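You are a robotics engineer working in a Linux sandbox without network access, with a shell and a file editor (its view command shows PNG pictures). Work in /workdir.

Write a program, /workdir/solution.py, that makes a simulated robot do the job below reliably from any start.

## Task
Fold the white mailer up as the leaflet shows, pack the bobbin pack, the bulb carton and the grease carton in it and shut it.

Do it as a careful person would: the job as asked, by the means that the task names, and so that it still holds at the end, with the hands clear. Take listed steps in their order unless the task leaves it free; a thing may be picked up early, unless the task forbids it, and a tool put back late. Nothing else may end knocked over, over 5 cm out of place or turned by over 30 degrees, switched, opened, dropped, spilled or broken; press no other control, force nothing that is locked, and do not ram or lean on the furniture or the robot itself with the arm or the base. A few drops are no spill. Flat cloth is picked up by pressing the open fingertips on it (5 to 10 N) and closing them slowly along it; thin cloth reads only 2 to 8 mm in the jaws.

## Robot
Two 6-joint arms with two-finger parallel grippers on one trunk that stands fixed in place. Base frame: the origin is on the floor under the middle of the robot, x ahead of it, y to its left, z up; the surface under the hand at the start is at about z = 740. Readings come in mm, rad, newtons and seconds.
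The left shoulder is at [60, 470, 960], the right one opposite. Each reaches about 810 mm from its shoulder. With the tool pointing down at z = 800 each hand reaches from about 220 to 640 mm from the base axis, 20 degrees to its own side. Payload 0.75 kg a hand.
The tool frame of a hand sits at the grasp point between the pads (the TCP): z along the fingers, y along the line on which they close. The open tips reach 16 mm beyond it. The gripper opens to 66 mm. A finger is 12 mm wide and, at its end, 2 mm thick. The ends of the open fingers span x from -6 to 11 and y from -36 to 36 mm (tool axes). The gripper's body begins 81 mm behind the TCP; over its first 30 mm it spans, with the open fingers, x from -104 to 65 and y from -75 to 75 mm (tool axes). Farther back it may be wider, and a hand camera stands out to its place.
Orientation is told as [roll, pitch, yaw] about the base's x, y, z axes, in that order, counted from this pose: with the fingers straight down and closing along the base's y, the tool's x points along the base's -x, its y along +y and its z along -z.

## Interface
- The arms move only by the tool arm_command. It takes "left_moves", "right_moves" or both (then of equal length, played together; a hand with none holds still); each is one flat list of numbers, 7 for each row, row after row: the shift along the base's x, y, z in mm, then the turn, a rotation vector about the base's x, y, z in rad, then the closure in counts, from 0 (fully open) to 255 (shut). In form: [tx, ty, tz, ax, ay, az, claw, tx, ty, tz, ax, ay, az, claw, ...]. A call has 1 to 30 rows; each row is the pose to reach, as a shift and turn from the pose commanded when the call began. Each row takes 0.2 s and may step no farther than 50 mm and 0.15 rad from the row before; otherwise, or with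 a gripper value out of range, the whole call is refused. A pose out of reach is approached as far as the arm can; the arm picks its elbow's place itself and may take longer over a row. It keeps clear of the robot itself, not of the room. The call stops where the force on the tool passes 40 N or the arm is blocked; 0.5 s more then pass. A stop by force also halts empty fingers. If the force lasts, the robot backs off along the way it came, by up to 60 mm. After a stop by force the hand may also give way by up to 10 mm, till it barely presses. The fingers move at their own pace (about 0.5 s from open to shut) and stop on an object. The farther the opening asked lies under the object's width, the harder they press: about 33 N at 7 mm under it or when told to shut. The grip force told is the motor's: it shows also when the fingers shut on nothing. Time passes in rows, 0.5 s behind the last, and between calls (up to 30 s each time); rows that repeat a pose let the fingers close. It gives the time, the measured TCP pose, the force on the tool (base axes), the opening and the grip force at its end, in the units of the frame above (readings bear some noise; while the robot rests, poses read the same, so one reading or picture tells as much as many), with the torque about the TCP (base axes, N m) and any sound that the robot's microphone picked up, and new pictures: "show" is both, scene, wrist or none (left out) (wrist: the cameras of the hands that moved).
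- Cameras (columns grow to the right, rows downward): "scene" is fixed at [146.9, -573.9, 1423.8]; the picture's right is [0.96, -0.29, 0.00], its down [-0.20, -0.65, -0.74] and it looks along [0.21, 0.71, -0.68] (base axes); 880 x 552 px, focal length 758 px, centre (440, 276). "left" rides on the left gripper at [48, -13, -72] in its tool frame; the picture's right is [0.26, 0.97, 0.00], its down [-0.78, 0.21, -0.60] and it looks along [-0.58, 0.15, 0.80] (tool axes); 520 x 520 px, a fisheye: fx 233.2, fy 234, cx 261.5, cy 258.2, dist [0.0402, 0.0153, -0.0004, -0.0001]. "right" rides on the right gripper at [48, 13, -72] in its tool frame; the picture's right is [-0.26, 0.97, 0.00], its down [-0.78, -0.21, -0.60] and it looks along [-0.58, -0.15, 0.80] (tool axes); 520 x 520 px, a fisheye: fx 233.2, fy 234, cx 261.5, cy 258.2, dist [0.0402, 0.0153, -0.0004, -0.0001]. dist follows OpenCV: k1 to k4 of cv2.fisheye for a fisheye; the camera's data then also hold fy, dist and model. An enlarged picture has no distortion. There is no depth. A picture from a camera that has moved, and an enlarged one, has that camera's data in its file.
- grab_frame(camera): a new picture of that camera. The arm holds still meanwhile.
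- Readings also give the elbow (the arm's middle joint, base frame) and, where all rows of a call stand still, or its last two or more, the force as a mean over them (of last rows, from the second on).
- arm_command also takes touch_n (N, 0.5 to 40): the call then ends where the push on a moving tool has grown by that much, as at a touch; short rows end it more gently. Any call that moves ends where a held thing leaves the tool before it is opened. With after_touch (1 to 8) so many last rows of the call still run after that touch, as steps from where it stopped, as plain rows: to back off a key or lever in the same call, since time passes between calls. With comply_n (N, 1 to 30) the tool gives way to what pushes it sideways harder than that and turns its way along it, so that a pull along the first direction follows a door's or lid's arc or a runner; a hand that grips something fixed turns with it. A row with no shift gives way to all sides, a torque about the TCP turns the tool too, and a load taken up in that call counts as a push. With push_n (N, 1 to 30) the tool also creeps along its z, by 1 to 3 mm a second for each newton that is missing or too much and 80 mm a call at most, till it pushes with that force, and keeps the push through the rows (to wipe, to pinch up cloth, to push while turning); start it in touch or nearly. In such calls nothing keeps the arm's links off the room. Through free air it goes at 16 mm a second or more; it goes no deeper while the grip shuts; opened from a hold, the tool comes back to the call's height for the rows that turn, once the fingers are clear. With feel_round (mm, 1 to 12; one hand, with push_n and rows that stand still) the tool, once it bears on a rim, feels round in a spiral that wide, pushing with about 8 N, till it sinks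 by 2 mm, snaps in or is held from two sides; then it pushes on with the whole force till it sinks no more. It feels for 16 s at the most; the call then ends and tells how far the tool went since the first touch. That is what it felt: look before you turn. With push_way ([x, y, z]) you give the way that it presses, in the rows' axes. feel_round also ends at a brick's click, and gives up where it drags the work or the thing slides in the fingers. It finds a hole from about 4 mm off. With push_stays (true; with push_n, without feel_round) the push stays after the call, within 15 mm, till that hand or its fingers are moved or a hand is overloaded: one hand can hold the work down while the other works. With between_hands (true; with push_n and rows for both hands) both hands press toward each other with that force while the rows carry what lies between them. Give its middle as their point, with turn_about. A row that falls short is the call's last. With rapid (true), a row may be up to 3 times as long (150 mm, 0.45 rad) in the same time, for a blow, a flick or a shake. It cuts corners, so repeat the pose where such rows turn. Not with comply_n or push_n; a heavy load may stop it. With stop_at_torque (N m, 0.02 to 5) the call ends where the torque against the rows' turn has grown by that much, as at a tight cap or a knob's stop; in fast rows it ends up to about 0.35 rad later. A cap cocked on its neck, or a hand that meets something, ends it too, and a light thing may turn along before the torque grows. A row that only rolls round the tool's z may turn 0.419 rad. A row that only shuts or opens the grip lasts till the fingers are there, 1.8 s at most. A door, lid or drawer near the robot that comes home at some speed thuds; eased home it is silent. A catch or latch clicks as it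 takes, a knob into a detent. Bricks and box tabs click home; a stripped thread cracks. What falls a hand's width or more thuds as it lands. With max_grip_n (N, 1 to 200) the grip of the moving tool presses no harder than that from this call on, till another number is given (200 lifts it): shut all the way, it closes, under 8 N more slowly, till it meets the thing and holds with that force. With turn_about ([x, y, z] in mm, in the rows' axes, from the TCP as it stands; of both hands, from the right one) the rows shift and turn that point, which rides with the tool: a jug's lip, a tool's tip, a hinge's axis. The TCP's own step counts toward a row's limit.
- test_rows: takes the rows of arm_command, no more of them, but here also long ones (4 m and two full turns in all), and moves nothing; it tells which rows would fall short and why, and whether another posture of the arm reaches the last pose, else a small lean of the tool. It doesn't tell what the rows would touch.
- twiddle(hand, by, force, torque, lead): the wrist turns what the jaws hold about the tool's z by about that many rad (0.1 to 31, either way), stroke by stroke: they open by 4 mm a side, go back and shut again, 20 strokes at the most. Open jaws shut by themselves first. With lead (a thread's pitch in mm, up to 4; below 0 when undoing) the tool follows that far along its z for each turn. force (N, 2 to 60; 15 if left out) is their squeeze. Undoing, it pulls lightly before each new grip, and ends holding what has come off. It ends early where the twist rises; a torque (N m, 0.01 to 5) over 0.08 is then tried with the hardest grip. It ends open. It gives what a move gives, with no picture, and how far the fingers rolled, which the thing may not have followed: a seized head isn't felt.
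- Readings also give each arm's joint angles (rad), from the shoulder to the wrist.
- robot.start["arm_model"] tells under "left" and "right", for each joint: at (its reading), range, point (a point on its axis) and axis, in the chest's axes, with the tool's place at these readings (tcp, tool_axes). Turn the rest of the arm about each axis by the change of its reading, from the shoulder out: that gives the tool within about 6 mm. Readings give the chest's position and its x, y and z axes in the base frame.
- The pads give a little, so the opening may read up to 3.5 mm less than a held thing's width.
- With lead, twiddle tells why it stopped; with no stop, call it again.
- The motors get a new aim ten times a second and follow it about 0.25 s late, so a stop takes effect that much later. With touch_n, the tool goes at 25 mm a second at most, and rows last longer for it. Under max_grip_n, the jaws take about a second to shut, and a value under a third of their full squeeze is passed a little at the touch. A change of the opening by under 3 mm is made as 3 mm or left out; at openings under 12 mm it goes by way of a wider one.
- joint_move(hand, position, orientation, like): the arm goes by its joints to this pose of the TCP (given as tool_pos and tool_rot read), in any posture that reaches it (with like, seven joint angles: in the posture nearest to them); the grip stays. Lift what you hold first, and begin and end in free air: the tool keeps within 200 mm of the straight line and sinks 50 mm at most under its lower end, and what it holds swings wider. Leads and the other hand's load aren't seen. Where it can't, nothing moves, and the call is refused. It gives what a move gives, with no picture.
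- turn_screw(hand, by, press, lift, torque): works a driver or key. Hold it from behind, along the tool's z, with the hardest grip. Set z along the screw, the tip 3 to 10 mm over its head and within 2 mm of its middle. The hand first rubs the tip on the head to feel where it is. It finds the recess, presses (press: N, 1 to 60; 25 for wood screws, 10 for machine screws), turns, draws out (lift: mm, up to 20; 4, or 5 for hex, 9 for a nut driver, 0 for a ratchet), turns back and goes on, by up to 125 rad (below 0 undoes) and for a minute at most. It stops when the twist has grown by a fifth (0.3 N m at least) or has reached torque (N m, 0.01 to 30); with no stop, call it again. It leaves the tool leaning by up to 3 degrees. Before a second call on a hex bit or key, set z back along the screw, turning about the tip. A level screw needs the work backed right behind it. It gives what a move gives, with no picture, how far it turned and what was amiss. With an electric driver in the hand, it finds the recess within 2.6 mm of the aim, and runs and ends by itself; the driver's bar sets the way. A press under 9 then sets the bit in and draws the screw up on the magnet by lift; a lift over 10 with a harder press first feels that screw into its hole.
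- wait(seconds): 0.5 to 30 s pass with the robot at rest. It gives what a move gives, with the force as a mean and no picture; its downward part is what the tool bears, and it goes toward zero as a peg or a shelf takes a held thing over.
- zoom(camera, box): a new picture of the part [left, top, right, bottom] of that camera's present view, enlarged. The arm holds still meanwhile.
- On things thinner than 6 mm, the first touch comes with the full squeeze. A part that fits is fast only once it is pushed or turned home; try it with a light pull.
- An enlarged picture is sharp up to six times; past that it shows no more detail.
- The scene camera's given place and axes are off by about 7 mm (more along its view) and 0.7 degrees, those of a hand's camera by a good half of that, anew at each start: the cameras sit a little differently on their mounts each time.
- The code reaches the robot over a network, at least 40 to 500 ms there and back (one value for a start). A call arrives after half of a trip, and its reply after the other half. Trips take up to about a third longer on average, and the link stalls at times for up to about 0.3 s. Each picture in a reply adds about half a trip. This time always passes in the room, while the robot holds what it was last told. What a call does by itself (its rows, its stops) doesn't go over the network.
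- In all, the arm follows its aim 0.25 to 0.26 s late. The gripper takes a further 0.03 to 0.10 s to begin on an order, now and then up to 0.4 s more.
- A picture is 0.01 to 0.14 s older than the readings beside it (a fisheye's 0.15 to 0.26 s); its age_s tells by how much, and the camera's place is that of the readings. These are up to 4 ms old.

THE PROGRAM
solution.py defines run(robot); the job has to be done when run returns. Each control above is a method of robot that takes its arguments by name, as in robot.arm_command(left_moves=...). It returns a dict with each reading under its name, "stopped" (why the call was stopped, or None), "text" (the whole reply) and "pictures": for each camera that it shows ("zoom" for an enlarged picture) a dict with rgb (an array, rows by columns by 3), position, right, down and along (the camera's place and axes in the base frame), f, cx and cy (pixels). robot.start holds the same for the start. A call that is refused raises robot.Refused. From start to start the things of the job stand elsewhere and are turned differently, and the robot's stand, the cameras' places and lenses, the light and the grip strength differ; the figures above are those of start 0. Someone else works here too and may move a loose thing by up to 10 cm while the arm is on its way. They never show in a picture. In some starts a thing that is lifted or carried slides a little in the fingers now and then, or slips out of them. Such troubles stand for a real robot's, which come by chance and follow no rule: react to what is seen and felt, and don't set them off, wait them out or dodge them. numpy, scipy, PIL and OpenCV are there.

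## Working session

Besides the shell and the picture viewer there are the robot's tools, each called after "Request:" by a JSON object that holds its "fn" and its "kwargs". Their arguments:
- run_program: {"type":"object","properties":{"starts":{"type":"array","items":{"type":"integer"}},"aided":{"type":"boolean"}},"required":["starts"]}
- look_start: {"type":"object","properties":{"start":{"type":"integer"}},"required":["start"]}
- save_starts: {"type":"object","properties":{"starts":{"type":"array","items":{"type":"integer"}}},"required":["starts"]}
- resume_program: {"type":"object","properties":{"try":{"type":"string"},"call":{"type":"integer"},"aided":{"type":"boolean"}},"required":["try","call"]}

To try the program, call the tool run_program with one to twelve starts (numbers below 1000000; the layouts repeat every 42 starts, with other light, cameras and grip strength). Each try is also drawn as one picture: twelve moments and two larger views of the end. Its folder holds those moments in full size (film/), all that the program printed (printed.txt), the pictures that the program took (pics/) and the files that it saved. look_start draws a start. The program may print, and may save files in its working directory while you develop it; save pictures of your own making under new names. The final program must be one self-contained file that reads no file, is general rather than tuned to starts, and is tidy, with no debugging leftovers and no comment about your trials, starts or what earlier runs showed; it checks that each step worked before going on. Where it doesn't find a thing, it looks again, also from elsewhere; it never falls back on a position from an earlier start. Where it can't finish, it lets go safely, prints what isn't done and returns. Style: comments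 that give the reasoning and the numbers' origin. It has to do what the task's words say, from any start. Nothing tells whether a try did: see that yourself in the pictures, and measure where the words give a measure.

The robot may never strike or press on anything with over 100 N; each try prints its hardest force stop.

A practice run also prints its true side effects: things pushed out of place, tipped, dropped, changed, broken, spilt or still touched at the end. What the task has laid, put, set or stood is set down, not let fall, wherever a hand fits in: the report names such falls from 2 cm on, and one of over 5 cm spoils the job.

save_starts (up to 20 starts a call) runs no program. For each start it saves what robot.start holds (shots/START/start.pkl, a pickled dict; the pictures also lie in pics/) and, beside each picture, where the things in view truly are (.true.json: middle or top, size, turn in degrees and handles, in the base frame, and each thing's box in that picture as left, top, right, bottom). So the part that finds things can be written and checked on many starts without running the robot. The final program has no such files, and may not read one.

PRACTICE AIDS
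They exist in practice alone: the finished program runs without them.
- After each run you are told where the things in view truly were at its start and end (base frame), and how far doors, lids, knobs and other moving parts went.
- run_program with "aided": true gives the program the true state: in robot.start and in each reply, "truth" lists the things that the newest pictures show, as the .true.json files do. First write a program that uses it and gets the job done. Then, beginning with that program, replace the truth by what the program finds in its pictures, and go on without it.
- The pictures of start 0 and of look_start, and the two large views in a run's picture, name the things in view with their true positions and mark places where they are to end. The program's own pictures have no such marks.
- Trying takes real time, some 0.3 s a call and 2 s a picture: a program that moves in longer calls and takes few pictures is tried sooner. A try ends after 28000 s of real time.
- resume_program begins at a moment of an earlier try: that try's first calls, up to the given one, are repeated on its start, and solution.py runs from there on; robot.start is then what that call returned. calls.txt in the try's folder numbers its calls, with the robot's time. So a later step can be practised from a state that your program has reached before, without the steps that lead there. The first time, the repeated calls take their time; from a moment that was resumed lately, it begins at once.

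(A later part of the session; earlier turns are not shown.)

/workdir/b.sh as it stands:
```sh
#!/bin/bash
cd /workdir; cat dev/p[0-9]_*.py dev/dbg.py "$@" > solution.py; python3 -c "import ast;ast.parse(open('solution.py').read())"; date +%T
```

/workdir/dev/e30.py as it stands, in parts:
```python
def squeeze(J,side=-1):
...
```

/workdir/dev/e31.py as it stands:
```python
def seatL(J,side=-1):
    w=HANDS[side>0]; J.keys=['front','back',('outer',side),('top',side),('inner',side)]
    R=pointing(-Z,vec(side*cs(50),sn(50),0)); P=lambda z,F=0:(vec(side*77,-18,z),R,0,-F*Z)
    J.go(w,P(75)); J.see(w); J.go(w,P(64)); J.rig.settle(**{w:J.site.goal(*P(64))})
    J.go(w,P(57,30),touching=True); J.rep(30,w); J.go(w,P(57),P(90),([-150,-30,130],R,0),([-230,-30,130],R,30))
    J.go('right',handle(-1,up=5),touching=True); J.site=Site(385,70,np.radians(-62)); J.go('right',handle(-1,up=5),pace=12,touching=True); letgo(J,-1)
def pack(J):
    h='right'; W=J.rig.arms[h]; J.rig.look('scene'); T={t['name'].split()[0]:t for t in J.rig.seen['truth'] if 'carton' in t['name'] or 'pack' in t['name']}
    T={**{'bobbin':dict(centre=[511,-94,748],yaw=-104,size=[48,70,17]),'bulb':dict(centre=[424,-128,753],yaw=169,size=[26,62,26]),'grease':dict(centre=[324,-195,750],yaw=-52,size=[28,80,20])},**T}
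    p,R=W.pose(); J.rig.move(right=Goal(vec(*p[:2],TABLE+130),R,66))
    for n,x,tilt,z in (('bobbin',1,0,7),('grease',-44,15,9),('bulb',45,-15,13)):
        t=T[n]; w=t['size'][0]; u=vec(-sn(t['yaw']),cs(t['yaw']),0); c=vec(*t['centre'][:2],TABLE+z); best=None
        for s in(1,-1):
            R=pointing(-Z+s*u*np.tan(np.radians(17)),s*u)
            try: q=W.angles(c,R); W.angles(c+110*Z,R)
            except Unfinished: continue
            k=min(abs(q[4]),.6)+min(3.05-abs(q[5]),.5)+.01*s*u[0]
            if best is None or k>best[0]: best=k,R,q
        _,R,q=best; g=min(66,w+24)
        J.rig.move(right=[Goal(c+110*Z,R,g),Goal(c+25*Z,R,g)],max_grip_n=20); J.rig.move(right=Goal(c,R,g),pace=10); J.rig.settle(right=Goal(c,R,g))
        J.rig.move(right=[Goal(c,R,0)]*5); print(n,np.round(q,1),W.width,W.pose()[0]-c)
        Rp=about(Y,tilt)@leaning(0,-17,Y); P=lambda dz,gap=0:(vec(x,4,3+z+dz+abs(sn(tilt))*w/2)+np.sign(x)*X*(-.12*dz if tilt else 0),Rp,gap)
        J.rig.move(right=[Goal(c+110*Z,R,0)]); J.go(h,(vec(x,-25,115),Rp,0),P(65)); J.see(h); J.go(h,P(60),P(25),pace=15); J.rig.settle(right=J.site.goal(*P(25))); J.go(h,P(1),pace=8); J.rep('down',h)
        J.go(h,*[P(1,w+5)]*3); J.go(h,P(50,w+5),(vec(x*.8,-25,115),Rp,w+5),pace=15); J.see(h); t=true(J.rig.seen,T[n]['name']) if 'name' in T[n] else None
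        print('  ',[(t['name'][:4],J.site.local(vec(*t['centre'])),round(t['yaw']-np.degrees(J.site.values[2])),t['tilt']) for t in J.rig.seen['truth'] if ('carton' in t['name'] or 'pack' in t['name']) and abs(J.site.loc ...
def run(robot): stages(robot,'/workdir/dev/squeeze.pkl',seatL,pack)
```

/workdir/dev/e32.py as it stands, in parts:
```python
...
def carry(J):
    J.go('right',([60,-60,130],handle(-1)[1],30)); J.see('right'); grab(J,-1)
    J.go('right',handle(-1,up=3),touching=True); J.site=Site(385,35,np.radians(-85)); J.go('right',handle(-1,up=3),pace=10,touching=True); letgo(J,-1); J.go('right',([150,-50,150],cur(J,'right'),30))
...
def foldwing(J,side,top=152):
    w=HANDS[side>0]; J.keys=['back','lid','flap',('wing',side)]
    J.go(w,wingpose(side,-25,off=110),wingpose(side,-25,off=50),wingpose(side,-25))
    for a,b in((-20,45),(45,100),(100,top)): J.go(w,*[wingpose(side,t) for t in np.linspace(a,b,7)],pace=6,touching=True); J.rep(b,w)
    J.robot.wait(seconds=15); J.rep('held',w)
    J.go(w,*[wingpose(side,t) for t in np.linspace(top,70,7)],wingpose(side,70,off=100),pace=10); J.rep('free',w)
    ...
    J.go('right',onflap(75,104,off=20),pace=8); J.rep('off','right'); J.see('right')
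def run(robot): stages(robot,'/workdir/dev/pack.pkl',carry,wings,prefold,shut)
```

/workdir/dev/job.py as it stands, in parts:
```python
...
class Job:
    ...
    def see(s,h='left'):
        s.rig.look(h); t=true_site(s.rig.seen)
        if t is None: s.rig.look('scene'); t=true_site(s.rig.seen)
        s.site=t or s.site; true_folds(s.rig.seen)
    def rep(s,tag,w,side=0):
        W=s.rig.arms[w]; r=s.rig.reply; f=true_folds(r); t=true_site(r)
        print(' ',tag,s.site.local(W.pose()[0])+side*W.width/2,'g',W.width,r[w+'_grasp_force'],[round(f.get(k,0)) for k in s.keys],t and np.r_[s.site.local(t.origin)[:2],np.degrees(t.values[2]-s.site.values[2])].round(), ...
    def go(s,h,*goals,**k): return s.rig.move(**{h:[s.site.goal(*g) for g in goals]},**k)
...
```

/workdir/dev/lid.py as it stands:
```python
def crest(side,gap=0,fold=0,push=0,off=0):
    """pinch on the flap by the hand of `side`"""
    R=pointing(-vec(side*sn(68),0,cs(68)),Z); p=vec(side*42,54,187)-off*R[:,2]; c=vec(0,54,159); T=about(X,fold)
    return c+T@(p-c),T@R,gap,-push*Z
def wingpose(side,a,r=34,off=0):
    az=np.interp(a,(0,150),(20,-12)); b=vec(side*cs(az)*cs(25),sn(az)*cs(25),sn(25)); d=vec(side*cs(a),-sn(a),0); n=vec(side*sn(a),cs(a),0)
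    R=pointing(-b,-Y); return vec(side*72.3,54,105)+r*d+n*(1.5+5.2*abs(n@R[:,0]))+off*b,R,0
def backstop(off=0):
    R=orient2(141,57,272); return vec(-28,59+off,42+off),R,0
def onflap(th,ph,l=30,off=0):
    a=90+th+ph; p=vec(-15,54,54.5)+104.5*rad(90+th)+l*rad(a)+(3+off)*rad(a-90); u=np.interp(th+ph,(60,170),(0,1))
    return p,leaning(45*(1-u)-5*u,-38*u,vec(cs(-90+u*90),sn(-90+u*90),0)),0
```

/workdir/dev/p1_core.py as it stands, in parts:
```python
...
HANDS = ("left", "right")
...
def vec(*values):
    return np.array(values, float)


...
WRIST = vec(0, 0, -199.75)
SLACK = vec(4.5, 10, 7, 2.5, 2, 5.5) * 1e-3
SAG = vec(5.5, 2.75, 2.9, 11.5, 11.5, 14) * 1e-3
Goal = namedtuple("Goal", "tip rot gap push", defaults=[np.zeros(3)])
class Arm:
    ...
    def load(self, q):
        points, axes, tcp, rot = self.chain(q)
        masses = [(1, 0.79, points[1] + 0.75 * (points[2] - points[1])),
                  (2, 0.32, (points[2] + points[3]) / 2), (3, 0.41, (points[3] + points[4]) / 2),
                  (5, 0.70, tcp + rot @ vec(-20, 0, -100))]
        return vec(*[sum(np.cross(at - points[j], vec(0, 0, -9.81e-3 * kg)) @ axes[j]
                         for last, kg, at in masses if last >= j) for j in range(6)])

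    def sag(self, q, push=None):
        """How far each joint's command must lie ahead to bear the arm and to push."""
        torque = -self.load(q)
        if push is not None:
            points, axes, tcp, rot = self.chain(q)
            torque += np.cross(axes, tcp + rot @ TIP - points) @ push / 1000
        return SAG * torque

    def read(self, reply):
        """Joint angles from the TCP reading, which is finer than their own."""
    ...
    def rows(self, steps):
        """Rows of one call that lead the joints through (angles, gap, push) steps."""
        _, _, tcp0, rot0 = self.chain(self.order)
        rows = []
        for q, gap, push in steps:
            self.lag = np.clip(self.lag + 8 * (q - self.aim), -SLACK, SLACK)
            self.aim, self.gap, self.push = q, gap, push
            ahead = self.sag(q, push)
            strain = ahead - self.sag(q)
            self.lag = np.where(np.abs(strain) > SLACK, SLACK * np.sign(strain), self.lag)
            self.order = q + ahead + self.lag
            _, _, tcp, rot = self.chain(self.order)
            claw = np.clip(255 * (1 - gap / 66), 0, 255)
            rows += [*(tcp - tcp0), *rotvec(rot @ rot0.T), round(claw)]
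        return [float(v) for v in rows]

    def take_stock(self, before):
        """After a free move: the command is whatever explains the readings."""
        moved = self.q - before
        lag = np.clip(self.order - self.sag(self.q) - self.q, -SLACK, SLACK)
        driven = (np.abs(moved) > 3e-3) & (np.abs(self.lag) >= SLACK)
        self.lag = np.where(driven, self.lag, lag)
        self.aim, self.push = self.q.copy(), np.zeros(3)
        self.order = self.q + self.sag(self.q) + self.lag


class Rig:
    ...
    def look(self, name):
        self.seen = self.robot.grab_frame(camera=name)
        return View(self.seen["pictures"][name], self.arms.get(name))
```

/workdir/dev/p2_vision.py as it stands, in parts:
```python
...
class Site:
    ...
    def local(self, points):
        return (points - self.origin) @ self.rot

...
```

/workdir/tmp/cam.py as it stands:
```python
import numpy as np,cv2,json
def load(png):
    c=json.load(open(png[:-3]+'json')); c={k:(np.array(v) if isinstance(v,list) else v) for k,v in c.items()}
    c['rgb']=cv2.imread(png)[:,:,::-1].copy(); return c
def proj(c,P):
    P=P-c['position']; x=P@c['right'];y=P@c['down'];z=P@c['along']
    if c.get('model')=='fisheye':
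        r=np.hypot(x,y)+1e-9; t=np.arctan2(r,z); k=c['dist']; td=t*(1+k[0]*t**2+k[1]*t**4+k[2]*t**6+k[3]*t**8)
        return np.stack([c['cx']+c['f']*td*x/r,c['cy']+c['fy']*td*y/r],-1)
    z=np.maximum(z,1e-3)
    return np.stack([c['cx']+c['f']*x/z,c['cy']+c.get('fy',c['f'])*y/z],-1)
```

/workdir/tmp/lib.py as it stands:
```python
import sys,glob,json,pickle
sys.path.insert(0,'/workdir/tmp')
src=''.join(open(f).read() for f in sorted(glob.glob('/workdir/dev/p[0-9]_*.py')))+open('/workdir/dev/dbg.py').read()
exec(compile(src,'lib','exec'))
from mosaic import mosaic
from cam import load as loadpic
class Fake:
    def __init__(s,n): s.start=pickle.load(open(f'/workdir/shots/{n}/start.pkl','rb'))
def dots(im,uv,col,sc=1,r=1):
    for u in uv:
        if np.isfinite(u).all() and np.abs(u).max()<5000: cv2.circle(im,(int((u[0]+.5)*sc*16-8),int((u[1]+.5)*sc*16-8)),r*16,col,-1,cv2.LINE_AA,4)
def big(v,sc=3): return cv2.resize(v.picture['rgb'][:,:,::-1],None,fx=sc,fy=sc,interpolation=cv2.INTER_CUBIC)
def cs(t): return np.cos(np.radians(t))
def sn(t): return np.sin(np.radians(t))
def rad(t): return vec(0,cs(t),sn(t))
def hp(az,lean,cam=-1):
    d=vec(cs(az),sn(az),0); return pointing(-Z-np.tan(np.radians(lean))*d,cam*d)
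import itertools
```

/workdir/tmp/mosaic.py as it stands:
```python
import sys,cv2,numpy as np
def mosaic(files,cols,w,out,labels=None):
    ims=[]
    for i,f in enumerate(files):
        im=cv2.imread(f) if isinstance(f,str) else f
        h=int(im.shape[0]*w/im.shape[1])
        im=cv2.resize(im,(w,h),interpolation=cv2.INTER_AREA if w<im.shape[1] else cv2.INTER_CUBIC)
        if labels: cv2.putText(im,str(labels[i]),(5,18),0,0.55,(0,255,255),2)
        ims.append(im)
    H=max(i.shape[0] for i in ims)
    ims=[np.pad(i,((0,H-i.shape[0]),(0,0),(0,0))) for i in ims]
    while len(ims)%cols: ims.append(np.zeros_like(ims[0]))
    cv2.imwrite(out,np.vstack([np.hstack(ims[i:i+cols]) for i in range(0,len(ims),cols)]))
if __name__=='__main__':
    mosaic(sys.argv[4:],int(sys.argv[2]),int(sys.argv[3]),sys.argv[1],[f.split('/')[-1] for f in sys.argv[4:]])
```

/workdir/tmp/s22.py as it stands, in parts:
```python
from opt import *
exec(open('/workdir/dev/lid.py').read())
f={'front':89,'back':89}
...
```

Request:
{"fn": "run_program", "kwargs": {"starts": [39,3], "aided": true}}

```text
start 39: the program ran to its end; ended at 344 s after 191 calls; force stops 0; side effects: none; picture: runs/071_start39/film.png
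truly, at the start (base frame, mm): white mailer middle [320.0, 115.0, 741.0], turned -90.0 degrees; bobbin pack middle [511.0, -94.0, 748.0], turned -104.0 degrees; white mailer inside top [324.0, 115.0, 743.0], turned -90.0 degrees; bulb carton middle [423.0, -125.0, 753.0], turned 169.0 degrees; grease carton middle [324.0, -195.0, 750.0], turned -52.0 degrees; white mailer left back ear middle [399.0, 219.0, 741.0], turned to 0.0 degrees (shut 90.0, open 0.0); white mailer back wall middle [400.0, 115.0, 741.0], turned to -0.0 degrees (shut 90.0, open 0.0); white mailer left outer wall middle [319.0, 225.0, 741.0], turned to -0.0 degrees (shut 90.0, open 0.0); white mailer left lid wing middle [480.0, 207.0, 741.0], turned to 0.0 degrees (shut 90.0, open 0.0); white mailer left wall top middle [319.0, 255.0, 741.0], turned to 0.0 degrees (shut 90.0, open 0.0); white mailer lid middle [479.0, 115.0, 741.0], turned to -0.0 degrees (shut 90.0, open 0.0); white mailer left inner wall middle [319.0, 284.0, 741.0], turned to 0.0 degrees (shut 90.0, open 0.0); white mailer left front ear middle [240.0, 218.0, 741.0], turned to -0.0 degrees (shut 90.0, open 0.0); white mailer front wall middle [239.0, 115.0, 741.0], turned to -0.0 degrees (shut 90.0, open 0.0); white mailer right back ear middle [399.0, 12.0, 741.0], turned to 0.0 degrees (shut 90.0, open 0.0); white mailer right lid wing middle [480.0, 24.0, 741.0], turned to 0.0 degrees (shut 90.0, open 0.0)
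truly, at the end (base frame, mm): white mailer middle [320.0, 115.0, 741.0], turned -90.0 degrees; bobbin pack middle [511.0, -94.0, 748.0], turned -104.0 degrees; white mailer inside top [324.0, 115.0, 743.0], turned -90.0 degrees; bulb carton middle [423.0, -125.0, 753.0], turned 169.0 degrees; grease carton middle [324.0, -195.0, 750.0], turned -52.0 degrees; white mailer left outer wall middle [319.0, 225.0, 741.0], turned to -0.0 degrees (shut 90.0, open 0.0); white mailer left back ear middle [399.0, 219.0, 741.0], turned to 0.0 degrees (shut 90.0, open 0.0); white mailer right inner wall middle [320.0, -54.0, 741.0], turned to 0.0 degrees (shut 90.0, open 0.0); white mailer left wall top middle [319.0, 255.0, 741.0], turned to 0.0 degrees (shut 90.0, open 0.0); white mailer back wall middle [400.0, 115.0, 741.0], turned to -0.0 degrees (shut 90.0, open 0.0); white mailer right wall top middle [320.0, -25.0, 741.0], turned to 0.0 degrees (shut 90.0, open 0.0); white mailer left inner wall middle [319.0, 284.0, 741.0], turned to 0.0 degrees (shut 90.0, open 0.0); white mailer left front ear middle [240.0, 218.0, 741.0], turned to -0.0 degrees (shut 90.0, open 0.0); white mailer right outer wall middle [320.0, 5.0, 741.0], turned to -0.0 degrees (shut 90.0, open 0.0); white mailer right back ear middle [399.0, 12.0, 741.0], turned to 0.0 degrees (shut 90.0, open 0.0); white mailer front wall middle [239.0, 115.0, 741.0], turned to -0.0 degrees (shut 90.0, open 0.0)
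truly, parts that move: white mailer left back ear turns from 90 (shut) to 0 (open) degrees: 0 at the start, 0 to 0 on the way, 0 at the end; white mailer back wall turns from 90 (shut) to 0 (open) degrees: -0 at the start, -0 to -0 on the way, -0 at the end; white mailer left outer wall turns from 90 (shut) to 0 (open) degrees: -0 at the start, -0 to -0 on the way, -0 at the end; white mailer left lid wing turns from 90 (shut) to 0 (open) degrees: 0 at the start, 0 to 0 on the way, 0 at the end; white mailer left wall top turns from 90 (shut) to 0 (open) degrees: 0 at the start, 0 to 0 on the way, 0 at the end; white mailer lid turns from 90 (shut) to 0 (open) degrees: -0 at the start, -0 to -0 on the way, -0 at the end; white mailer left inner wall turns from 90 (shut) to 0 (open) degrees: 0 at the start, 0 to 0 on the way, 0 at the end; white mailer left front ear turns from 90 (shut) to 0 (open) degrees: -0 at the start, -0 to -0 on the way, -0 at the end

start 3: the program ran to its end; ended at 368 s after 191 calls; force stops 0; side effects: none; picture: runs/071_start3/film.png
truly, at the start (base frame, mm): white mailer middle [432.0, 289.0, 741.0], turned -109.0 degrees; bobbin pack middle [311.0, -22.0, 748.0], turned -13.0 degrees; white mailer inside top [436.0, 287.0, 743.0], turned -109.0 degrees; bulb carton middle [613.0, -46.0, 753.0], turned 23.0 degrees; grease carton middle [428.0, -44.0, 750.0], turned -49.0 degrees; white mailer front wall middle [357.0, 315.0, 741.0], turned to 0.0 degrees (shut 90.0, open 0.0); white mailer left front ear middle [391.0, 412.0, 741.0], turned to -0.0 degrees (shut 90.0, open 0.0); white mailer right front ear middle [324.0, 217.0, 741.0], turned to -0.0 degrees (shut 90.0, open 0.0); white mailer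 left outer wall middle [468.0, 393.0, 741.0], turned to -0.0 degrees (shut 90.0, open 0.0); white mailer right outer wall middle [397.0, 185.0, 741.0], turned to -0.0 degrees (shut 90.0, open 0.0); white mailer left wall top middle [478.0, 421.0, 741.0], turned to 0.0 degrees (shut 90.0, open 0.0); white mailer back wall middle [509.0, 262.0, 741.0], turned to -0.0 degrees (shut 90.0, open 0.0); white mailer right wall top middle [387.0, 156.0, 741.0], turned to 0.0 degrees (shut 90.0, open 0.0); white mailer left inner wall middle [487.0, 449.0, 741.0], turned to 0.0 degrees (shut 90.0, open 0.0); white mailer left back ear middle [541.0, 361.0, 741.0], turned to 0.0 degrees (shut 90.0, open 0.0); white mailer right inner wall middle [377.0, 129.0, 741.0], turned to 0.0 degrees (shut 90.0, open 0.0)
truly, at the end (base frame, mm): white mailer middle [432.0, 289.0, 741.0], turned -109.0 degrees; bobbin pack middle [311.0, -22.0, 748.0], turned -13.0 degrees; white mailer inside top [436.0, 287.0, 743.0], turned -109.0 degrees; bulb carton middle [613.0, -46.0, 753.0], turned 23.0 degrees; grease carton middle [428.0, -44.0, 750.0], turned -49.0 degrees; white mailer right front ear middle [324.0, 217.0, 741.0], turned to -0.0 degrees (shut 90.0, open 0.0); white mailer right wall top middle [387.0, 156.0, 741.0], turned to 0.0 degrees (shut 90.0, open 0.0); white mailer right outer wall middle [397.0, 185.0, 741.0], turned to -0.0 degrees (shut 90.0, open 0.0); white mailer right inner wall middle [377.0, 129.0, 741.0], turned to 0.0 degrees (shut 90.0, open 0.0); white mailer front wall middle [357.0, 315.0, 741.0], turned to 0.0 degrees (shut 90.0, open 0.0); white mailer right back ear middle [474.0, 165.0, 741.0], turned to 0.0 degrees (shut 90.0, open 0.0); white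 mailer back wall middle [509.0, 262.0, 741.0], turned to -0.0 degrees (shut 90.0, open 0.0); white mailer right lid wing middle [555.0, 150.0, 741.0], turned to 0.0 degrees (shut 90.0, open 0.0); white mailer left front ear middle [391.0, 412.0, 741.0], turned to -0.0 degrees (shut 90.0, open 0.0); white mailer left outer wall middle [468.0, 393.0, 741.0], turned to -0.0 degrees (shut 90.0, open 0.0); white mailer lid middle [583.0, 237.0, 741.0], turned to -0.0 degrees (shut 90.0, open 0.0)
truly, parts that move: white mailer front wall turns from 90 (shut) to 0 (open) degrees: 0 at the start, 0 to 0 on the way, 0 at the end; white mailer left front ear turns from 90 (shut) to 0 (open) degrees: -0 at the start, -0 to -0 on the way, -0 at the end; white mailer right front ear turns from 90 (shut) to 0 (open) degrees: -0 at the start, -0 to -0 on the way, -0 at the end; white mailer left outer wall turns from 90 (shut) to 0 (open) degrees: -0 at the start, -0 to -0 on the way, -0 at the end; white mailer right outer wall turns from 90 (shut) to 0 (open) degrees: -0 at the start, -0 to -0 on the way, -0 at the end; white mailer left wall top turns from 90 (shut) to 0 (open) degrees: 0 at the start, 0 to 0 on the way, 0 at the end; white mailer back wall turns from 90 (shut) to 0 (open) degrees: -0 at the start, -0 to -0 on the way, -0 at the end; white mailer right wall top turns from 90 (shut) to 0 (open) degrees: 0 at the start, 0 to 0 on the way, 0 at the end
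```

```bash
cd /workdir/tmp && cat > s24.py <<'EOF'
from lib import *
import matplotlib
EOF
cat > s24.py <<'EOF'
from lib import *
np.set_printoptions(precision=1,suppress=True,linewidth=170)
im=np.full((4*260,6*280,3),255,np.uint8); row=0
for n in(39,3):
    L=pickle.load(open(f'/workdir/runs/071_start{n}/fric.pkl','rb'))
    for h in HANDS:
        M=[l for l in L if l[0]==h]; q0,o0,aim,order,q,load,tq,err=[np.array([m[k] for m in M]) for k in range(1,9)]
        e=np.linalg.norm(err,axis=1); print(n,h,'err',np.percentile(e,[50,90,100]))
        lag=(order-q+SAG*load)*1000; mv=(q-q0)*1000
        for j in range(6):
            m=np.abs(mv[:,j])>4; s=np.sign(mv[m,j]); A=np.c_[s,np.ones(m.sum()),load[m,j]-load[m,j].mean()]
            c=np.linalg.lstsq(A,lag[m,j],rcond=None)[0]; print('  j',j,c,'sd',(lag[m,j]-A@c).std().round(1),'load',load[:,j].min().round(1),load[:,j].max().round(1),'stuck',lag[~m,j].min().round(1) if (~m).any() else '',lag[~m,j].max().round(1) if (~m).any() else '')
            x0,y0=j*280+140,row*260+130; cv2.line(im,(x0-130,y0),(x0+130,y0),(180,)*3); cv2.line(im,(x0,y0-120),(x0,y0+120),(180,)*3)
            for s_ in(-1,1): cv2.line(im,(x0-130,int(y0-s_*SLACK[j]*5000)),(x0+130,int(y0-s_*SLACK[j]*5000)),(200,230,200))
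            for k in range(len(M)): cv2.circle(im,(int(x0+np.clip(mv[k,j]*1.5,-130,130)),int(y0-lag[k,j]*5)),2,[(255,0,0),(0,150,0),(0,0,255),(0,0,0)][k//22],-1)
        row+=1
cv2.imwrite('m.png',im)
EOF
python3 s24.py
```

```text
39 left err [1.6 2.6 4.1]
  j 0 [ 4.5 -0.1  0. ] sd 2.2 load 0.0 0.0 stuck -6.4 7.8
  j 1 [11.8  0.4  0. ] sd 4.0 load 4.5 7.4 stuck -14.3 13.6
  j 2 [10.4 -0.2  1.9] sd 5.5 load 2.4 3.3 stuck -12.7 0.8
  j 3 [ 4.4 -0.   1.4] sd 4.5 load -0.5 0.2 stuck -5.8 -5.8
  j 4 [ 3.5  0.1 -0.7] sd 4.4 load -0.4 0.2 stuck  
  j 5 [ 8.1 -0.1 13.6] sd 5.4 load -0.0 0.1 stuck 4.0 6.4
39 right err [1.9 3.4 4.3]
  j 0 [ 4.9 -0.2  0. ] sd 2.1 load 0.0 0.0 stuck -2.6 8.8
  j 1 [13.5 -0.1 -1. ] sd 3.9 load 5.5 8.4 stuck -23.7 16.6
  j 2 [10.1 -0.1  3.6] sd 6.0 load 2.7 3.4 stuck -4.4 9.6
  j 3 [3.7 0.5 1.5] sd 4.2 load -0.6 0.1 stuck 4.7 4.7
  j 4 [3.3 0.  0.7] sd 5.3 load -0.4 0.2 stuck -10.5 6.9
  j 5 [ 7.1 -0.5 -5.1] sd 5.0 load -0.0 0.1 stuck  
3 left err [1.8 3.2 4.3]
  j 0 [4.1 0.2 0. ] sd 2.9 load 0.0 0.0 stuck -6.6 4.7
  j 1 [11.8  0.5 -0.6] sd 5.1 load 4.5 7.4 stuck -12.3 11.3
  j 2 [10.1  0.5  2.4] sd 5.3 load 2.5 3.3 stuck -8.6 10.5
  j 3 [ 3.6 -0.1  1.9] sd 4.2 load -0.5 0.2 stuck 1.0 1.0
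  j 4 [ 2.7 -0.7 -2.4] sd 4.7 load -0.4 0.2 stuck -1.2 -1.2
  j 5 [ 6.7 -0.5 -3.1] sd 5.8 load -0.0 0.1 stuck 6.9 6.9
3 right err [2.1 4.1 5.5]
  j 0 [ 5.  -0.3  0. ] sd 2.9 load 0.0 0.0 stuck -9.0 8.0
  j 1 [13.7 -0.5 -1.4] sd 4.9 load 5.5 8.4 stuck 16.5 16.5
  j 2 [8.4 0.2 1.3] sd 6.9 load 2.7 3.4 stuck -0.5 3.9
  j 3 [4.  0.2 1.4] sd 4.1 load -0.6 0.1 stuck  
  j 4 [2.8 0.2 1. ] sd 6.1 load -0.4 0.2 stuck -3.9 -3.9
  j 5 [ 7.2 -0.8  0.3] sd 5.4 load -0.0 0.1 stuck -0.5 13.9
```

View /workdir/tmp/m.png

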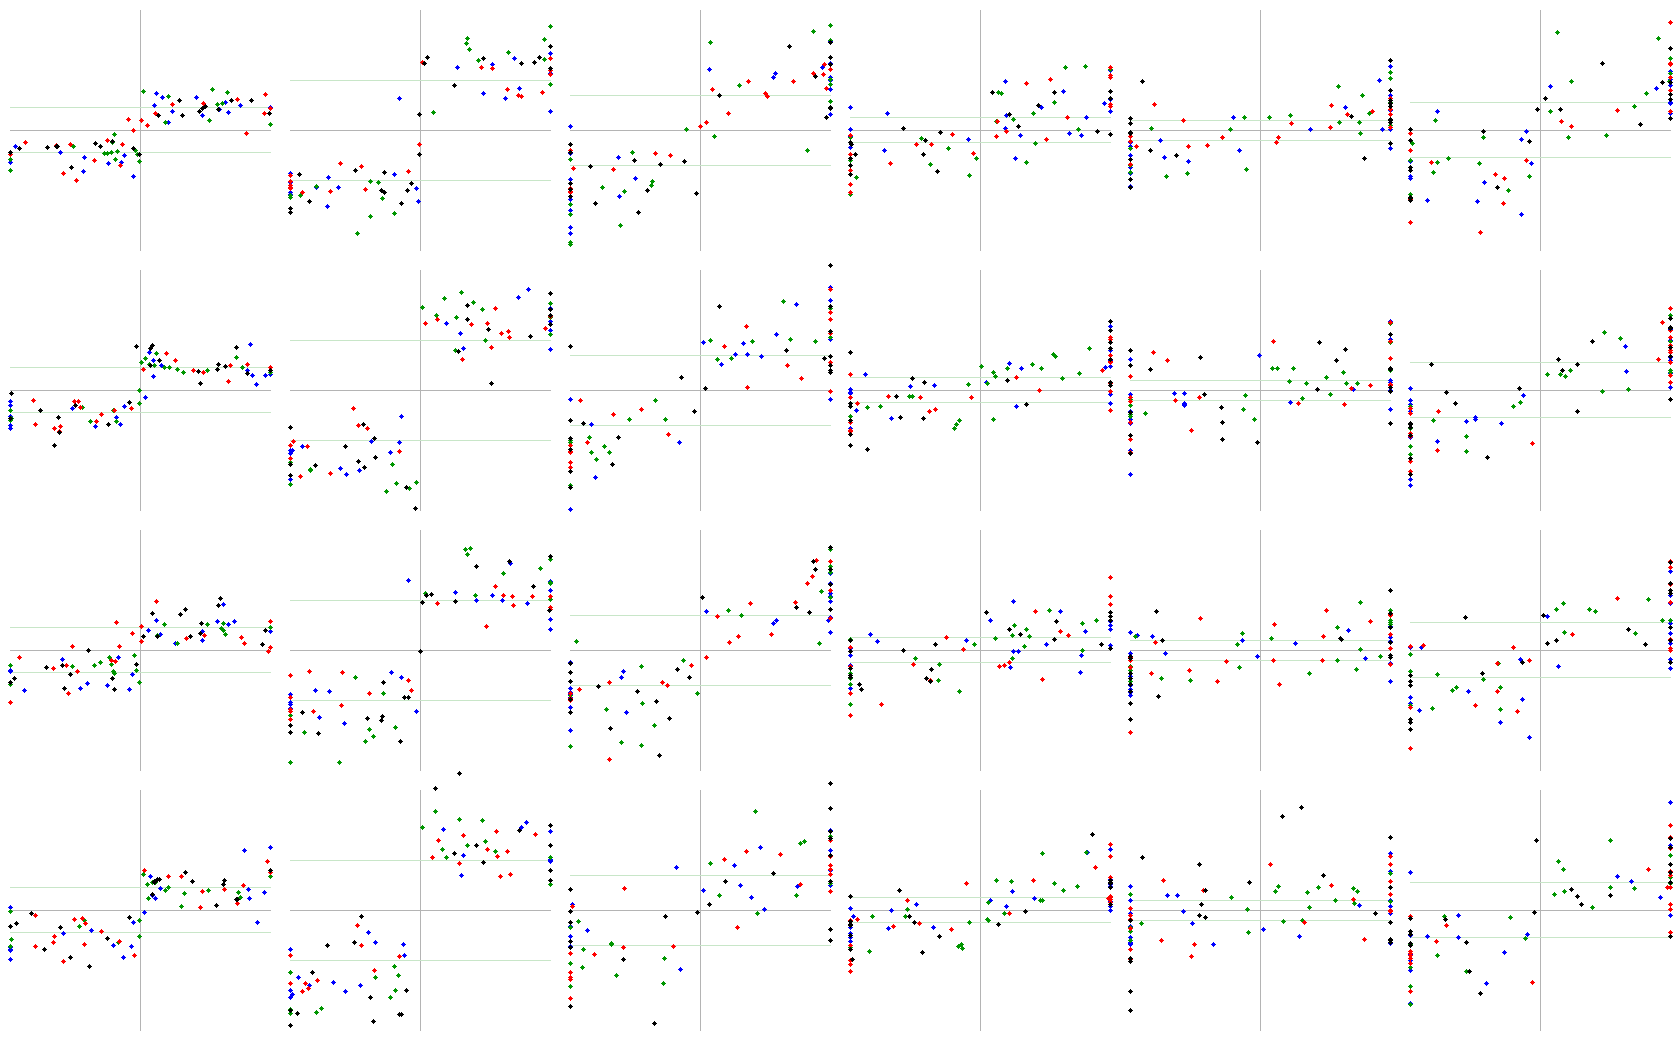

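```bash
cd /workdir && python3 - <<'EOF'
s=open('dev/e31.py').read()
s=s.replace("J.go(h,P(1),pace=8); J.rep('down',h)","""
        for dz in (18,12,6,1): J.go(h,P(dz),pace=8,touching=True); J.rep('down',h); print(W.force,(W.aim-W.q)*1000,[(J.site.local(vec(*t['centre'])),t['tilt']) for t in J.rig.reply['truth'] if t['name'].startswith('bobbin')])
        print(J.rig.reply['text'][:900]); J.rig.look('right'); J.rig.look('scene'); return""")
s=s.replace("'/workdir/dev/squeeze.pkl',seatL,pack","'/workdir/dev/seatL.pkl',pack")
open('dev/e35.py','w').write(s)
EOF
./b.sh dev/job.py dev/steps.py dev/e35.py
```

```text
03:41:46
```

Request:
{"fn": "resume_program", "kwargs": {"try": "068_start39", "call": 273, "aided": true}}

```text
start 39: the program ran to its end; ended at 660 s after 21 calls; force stops 0; side effects: spares bobbins is still touched; picture: runs/072_start39/film.png
truly, at the start (base frame, mm): white mailer middle [320.0, 115.0, 741.0], turned -90.0 degrees; bobbin pack middle [511.0, -94.0, 748.0], turned -104.0 degrees; white mailer inside top [324.0, 115.0, 743.0], turned -90.0 degrees; bulb carton middle [423.0, -125.0, 753.0], turned 169.0 degrees; grease carton middle [324.0, -195.0, 750.0], turned -52.0 degrees; white mailer left back ear middle [399.0, 219.0, 741.0], turned to 0.0 degrees (shut 90.0, open 0.0); white mailer back wall middle [400.0, 115.0, 741.0], turned to -0.0 degrees (shut 90.0, open 0.0); white mailer left outer wall middle [319.0, 225.0, 741.0], turned to -0.0 degrees (shut 90.0, open 0.0); white mailer left lid wing middle [480.0, 207.0, 741.0], turned to 0.0 degrees (shut 90.0, open 0.0); white mailer left wall top middle [319.0, 255.0, 741.0], turned to 0.0 degrees (shut 90.0, open 0.0); white mailer lid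 middle [479.0, 115.0, 741.0], turned to -0.0 degrees (shut 90.0, open 0.0); white mailer left inner wall middle [319.0, 284.0, 741.0], turned to 0.0 degrees (shut 90.0, open 0.0); white mailer left front ear middle [240.0, 218.0, 741.0], turned to -0.0 degrees (shut 90.0, open 0.0); white mailer front wall middle [239.0, 115.0, 741.0], turned to -0.0 degrees (shut 90.0, open 0.0); white mailer right back ear middle [399.0, 12.0, 741.0], turned to 0.0 degrees (shut 90.0, open 0.0); white mailer right lid wing middle [480.0, 24.0, 741.0], turned to 0.0 degrees (shut 90.0, open 0.0)
truly, at the end (base frame, mm): white mailer middle [382.0, 68.0, 741.0], turned -62.0 degrees; bobbin pack middle [387.0, 65.0, 759.0], turned -63.0 degrees; white mailer inside top [385.0, 70.0, 743.0], turned -62.0 degrees; bulb carton middle [424.0, -128.0, 753.0], turned 169.0 degrees; grease carton middle [324.0, -195.0, 750.0], turned -52.0 degrees; white mailer front wall middle [334.0, 43.0, 768.0], turned to 89.0 degrees (shut 90.0, open 0.0); white mailer back wall middle [430.0, 93.0, 768.0], turned to 89.4 degrees (shut 90.0, open 0.0); white mailer right inner wall middle [417.0, 1.0, 769.0], turned to 92.6 degrees (shut 90.0, open 0.0); white mailer right wall top middle [419.0, -3.0, 795.0], turned to 86.7 degrees (shut 90.0, open 0.0); white mailer right outer wall middle [420.0, -6.0, 768.0], turned to 89.5 degrees (shut 90.0, open 0.0); white mailer left inner wall middle [346.0, 136.0, 769.0], turned to 91.3 degrees (shut 90.0, open 0.0); white mailer right back ear middle [446.0, 12.0, 767.0], turned to 89.5 degrees (shut 90.0, open 0.0); white mailer left wall top middle [345.0, 139.0, 795.0], turned to 87.9 degrees (shut 90.0, open 0.0); white mailer left outer wall middle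 [343.0, 142.0, 768.0], turned to 89.5 degrees (shut 90.0, open 0.0); white mailer left front ear middle [317.0, 125.0, 767.0], turned to 89.5 degrees (shut 90.0, open 0.0); white mailer left back ear middle [372.0, 154.0, 767.0], turned to 89.5 degrees (shut 90.0, open 0.0)
truly, parts that move: white mailer left back ear turns from 90 (shut) to 0 (open) degrees: 0 at the start, 0 to 89.7 on the way, 89.5 at the end; white mailer back wall turns from 90 (shut) to 0 (open) degrees: -0 at the start, -0 to 89.4 on the way, 89.4 at the end; white mailer left outer wall turns from 90 (shut) to 0 (open) degrees: -0 at the start, -0 to 90.3 on the way, 89.5 at the end; white mailer left lid wing turns from 90 (shut) to 0 (open) degrees: 0 at the start, 0 to 5.5 on the way, 5.4 at the end; white mailer left wall top turns from 90 (shut) to 0 (open) degrees: 0 at the start, 0 to 89.1 on the way, 87.9 at the end; white mailer lid turns from 90 (shut) to 0 (open) degrees: -0 at the start, -0 to -0 on the way, 0 at the end; white mailer left inner wall turns from 90 (shut) to 0 (open) degrees: 0 at the start, 0 to 98.5 on the way, 91.3 at the end; white mailer left front ear turns from 90 (shut) to 0 (open) degrees: -0 at the start, -0 to 89.7 on the way, 89.5 at the end
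bobbin [ 0.8  1.   1.  -0.4  1.  -2. ] 46.7 [ 0.7  1.  -0.8]
  down [ 1.4  5.8 35.2] g 46.7 19.9 [] [0. 0. 0.] 
[2.4 2.7 2.6] [ 0.6 12.  -1.2  4.6 -3.2 -4.9] [(array([ 3.7,  4.8, 37. ]), 1)]
  down [ 1.1  5.9 29.3] g 46.7 18.9 [] [0. 0. 0.] 
[1.9 1.2 2.7] [ 0.3 12.1 -1.1  5.2 -2.8 -4.4] [(array([ 4.1,  3.5, 32. ]), 1)]
  down [ 1.5  5.4 23.3] g 46.7 19.3 [] [0. 0. 0.] 
[1.4 1.7 3.2] [ 0.4 14.  -4.5  4.9 -3.1 -7. ] [(array([ 4.1,  3.5, 26. ]), 1)]
  down [ 1.8  4.5 17.1] g 46.7 19.4 [] [0. 0. 0.] 
[-0.6 -3.1  3.6] [ 0.2 12.6 -5.   3.8 -5.4 -5. ] [(array([ 5.,  3., 19.]), 1)]
time_s: 658.9
left_tool_pos: [330.9, 279.7, 889.4]
left_tool_rot: [0.014, -0.002, -2.353]
left_wrist_force: [1.4, -2.7, -1.2]
left_torque: [-0.04, 0.05, 0.07]
left_grip_width: 29.4
left_grasp_force: 0.1
left_joint angles: [0.609, 0.065, 0.0, 2.093, 0.005, 0.97, -1.747]
left_elbow: [125.0, 425.1, 1254.9]
right_tool_pos: [379.5, 65.1, 772.5]
right_tool_rot: [0.079, 0.33, -2.583]
right_wrist_force: [-0.6, -3.1, 3.6]
right_torque: [-0.13, 0.14, 0.08]
right_grip_width: 46.7
right_grasp_force: 19.4
right_joint angles: [1.108, 1.056, 0.0, 0.838, -0.279, 1.023, -2.461]
right_elbow: [190.0, -209.9, 1056.1]
right joints allow a turn about the tool's z of: [5.411, -0.524]
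chest position: [-0.0, 0.0, 960.0]
chest axes: [[1.0, 0.0, 0.0], [0.0, 1.0, 0.0], [0.0, 0.0, 1.0]]
== pack call 294 [382.  68.] -62 {'front': 89, 'back': 89, 'front earL': 90, 'back earL': 90, 'outerL': 90, 'topL': 88, 'innerL': 91, 'back earR': 90, 'outerR': 90, 'topR': 87, 'innerR': 93, 'wingL': 5, 'front earR': 89}
```

```bash
cd /workdir/tmp && cat > s24.py <<'EOF'
from lib import *
np.set_printoptions(precision=1,suppress=True,linewidth=170)
im=np.full((4*260,6*280,3),255,np.uint8); row=0
for n in(39,3):
    L=pickle.load(open(f'/workdir/runs/071_start{n}/fric.pkl','rb'))
    for h in HANDS:
        for ps in range(4):
            M=[l for l in L if l[0]==h][22*ps:22*ps+22]; q0,o0,aim,order,q,load,tq,err=[np.array([m[k] for m in M]) for k in range(1,9)]
            true=o0[0]+np.cumsum(order-o0,0); lag=(true-q+SAG*load)*1000; mv=(q-q0)*1000; out=[]
            for j in range(6):
                m=np.abs(mv[:,j])>8; s=np.sign(mv[m,j]); A=np.c_[s,np.ones(m.sum()),q[m,j]-q[m,j].mean()]
                c=np.linalg.lstsq(A,lag[m,j],rcond=None)[0]; out.append(f"{c[0]:5.1f}±{(lag[m,j]-A@c).std():.1f}({load[:,j].mean():.1f};{c[2]:.0f})")
                x0,y0=j*280+140,row*260+130; cv2.line(im,(x0-130,y0),(x0+130,y0),(180,)*3); cv2.line(im,(x0,y0-120),(x0,y0+120),(180,)*3)
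                for k in range(len(M)): cv2.circle(im,(int(x0+np.clip(mv[k,j]*1.5,-130,130)),int(y0-(lag[k,j]-c[1])*5)),2,[(255,0,0),(0,150,0),(0,0,255),(0,0,0)][ps],-1)
            print(n,h[0],' '.join(out))
        row+=1
cv2.imwrite('m.png',im)
EOF
python3 s24.py
```

```text
39 l   5.3±1.2(0.0;-9)  10.0±3.6(5.1;-4)  10.8±3.1(3.1;-6)   2.5±2.4(0.0;10)   3.5±2.9(0.0;6)   5.3±3.6(-0.0;20)
39 l   4.1±1.5(0.0;14)  13.3±2.2(7.0;-16)   8.8±4.2(2.7;19)   3.4±2.7(-0.5;27)   3.6±2.5(-0.3;8)   7.2±3.4(0.1;6)
39 l   4.5±2.1(0.0;1)   9.2±2.1(5.0;22)   8.3±1.7(2.7;17)   2.2±3.3(-0.2;35)   2.6±2.5(-0.0;-12)   5.3±5.2(0.0;19)
39 l   3.8±1.1(0.0;8)  12.0±1.8(6.9;8)   8.3±3.5(3.2;14)   4.1±2.9(0.1;-3)   2.2±4.0(0.1;14)   7.2±3.4(0.0;7)
39 r   5.1±1.5(0.0;-13)  12.0±2.5(6.4;-1)  10.8±3.8(3.2;-8)   2.3±2.7(0.0;15)   3.2±4.1(0.0;-1)   6.5±4.2(0.0;-2)
39 r   4.9±1.0(0.0;1)  13.7±2.1(7.4;0)   8.6±3.5(2.9;28)   3.2±1.6(-0.5;3)   2.7±2.5(-0.3;13)   6.6±2.9(0.1;6)
39 r   5.2±1.4(0.0;-7)  11.4±1.8(5.9;-6)  10.0±2.7(2.9;-16)   2.6±3.6(-0.2;3)   4.0±3.2(-0.0;-15)   6.3±4.1(-0.0;9)
39 r   6.1±1.9(0.0;-43)  13.6±2.1(7.7;-5)  10.1±4.1(3.4;-8)   3.7±3.4(0.0;2)   3.7±3.4(0.1;-11)   7.0±3.7(-0.0;-6)
3 l   5.1±1.8(0.0;-10)   9.4±2.6(5.1;9)   7.3±2.7(3.1;18)   1.4±2.8(0.0;13)   0.5±3.0(0.0;16)   4.9±4.5(-0.0;5)
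3 l   3.7±1.2(0.0;13)  12.8±3.2(7.0;8)   8.6±4.3(2.7;26)   3.9±2.1(-0.5;9)   1.5±2.4(-0.3;34)   6.9±2.2(0.1;-12)
3 l   2.8±3.9(0.0;32)   9.3±2.1(5.0;16)   9.4±2.9(2.7;5)   3.2±3.7(-0.2;14)   2.4±2.9(-0.0;1)   6.9±4.4(-0.0;4)
3 l   4.5±1.9(0.0;11)  12.1±2.1(6.9;23)   8.1±4.7(3.2;35)   2.5±2.4(0.1;13)   3.5±4.5(0.1;5)   4.8±3.6(0.0;21)
3 r   4.9±2.1(0.0;14)  12.5±2.8(6.4;-7)   8.7±5.1(3.2;-15)   3.4±2.2(0.0;3)   0.7±3.4(0.0;11)   7.7±3.3(0.0;1)
3 r   4.5±1.4(0.0;-3)  13.6±2.8(7.4;-0)   9.3±4.2(2.9;7)   3.9±2.0(-0.5;-2)   2.8±3.1(-0.3;-2)   7.3±3.7(0.1;5)
3 r   5.1±2.3(0.0;7)  11.4±2.0(5.9;10)   9.7±3.6(2.9;-31)   5.6±3.5(-0.2;-10)   3.4±3.2(-0.0;-7)   5.0±4.8(-0.0;23)
3 r   5.7±1.7(0.0;-15)  14.9±3.1(7.7;-18)   9.2±6.3(3.4;-13)   3.1±3.1(0.0;11)   2.7±5.4(0.1;-1)   6.3±3.4(-0.0;8)
```

```bash
cd /workdir && python3 - <<'EOF'
s=open('dev/p1_core.py').read()
s=s.replace("SLACK = vec(4.5, 10, 7, 2.5, 2, 5.5) * 1e-3\n","SLACK = vec(4.7, 2, 9, 3.2, 2.8, 6.3) * 1e-3\nLOADED_SLACK = vec(0, 0.56, 0, 0, 0, 0)\n")
s=s.replace("""            self.lag = np.clip(self.lag + 8 * (q - self.aim), -SLACK, SLACK)
            self.aim, self.gap, self.push = q, gap, push
            ahead = self.sag(q, push)
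            strain = ahead - self.sag(q)
            self.lag = np.where(np.abs(strain) > SLACK, SLACK * np.sign(strain), self.lag)
""","""            ahead = self.sag(q, push)
            strain, slack = ahead - self.sag(q), SLACK + LOADED_SLACK * np.abs(ahead)
            self.lag = np.clip(self.lag + 8 * (q - self.aim), -slack, slack)
            self.lag = np.where(np.abs(strain) > slack, slack * np.sign(strain), self.lag)
            self.aim, self.gap, self.push = q, gap, push
""")
s=s.replace("""        moved = self.q - before
        lag = np.clip(self.order - self.sag(self.q) - self.q, -SLACK, SLACK)
        driven = (np.abs(moved) > 3e-3) & (np.abs(self.lag) >= SLACK)
        self.lag = np.where(driven, self.lag, lag)
        self.aim, self.push = self.q.copy(), np.zeros(3)
        self.order = self.q + self.sag(self.q) + self.lag
""","""        sag = self.sag(self.q)
        slack = SLACK + LOADED_SLACK * np.abs(sag)
        driven = (np.abs(self.q - before) > 3e-3) & (np.abs(self.lag) >= 0.9 * slack)
        self.lag = np.where(driven, self.lag, np.clip(self.order - sag - self.q, -slack, slack))
        self.aim, self.push = self.q.copy(), np.zeros(3)
        self.order = self.q + sag + self.lag
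""")
open('dev/p1_core.py','w').write(s)
s=open('dev/lid.py').read()
s=s.replace("def wingpose(side,a,r=34,off=0):\n","def wingpose(side,a,off=0):\n    r=np.interp(a,(0,90),(24,31))\n")
open('dev/lid.py','w').write(s)
s=open('dev/e32.py').read()
s=s.replace("J.go(w,wingpose(side,-25,off=110),wingpose(side,-25,off=50),wingpose(side,-25))","J.go(w,wingpose(side,-35,off=110),wingpose(side,-35,off=50),wingpose(side,-35)); J.see(w)").replace("(-20,45)","(-30,45)").replace("top=152","top=162")
s=s.replace("'/workdir/dev/pack.pkl',carry,wings","'/workdir/dev/carry.pkl',wings")
open('dev/e32.py','w').write(s)
EOF
./b.sh dev/job.py dev/steps.py dev/lid.py dev/e32.py
```

```text
03:43:40
```

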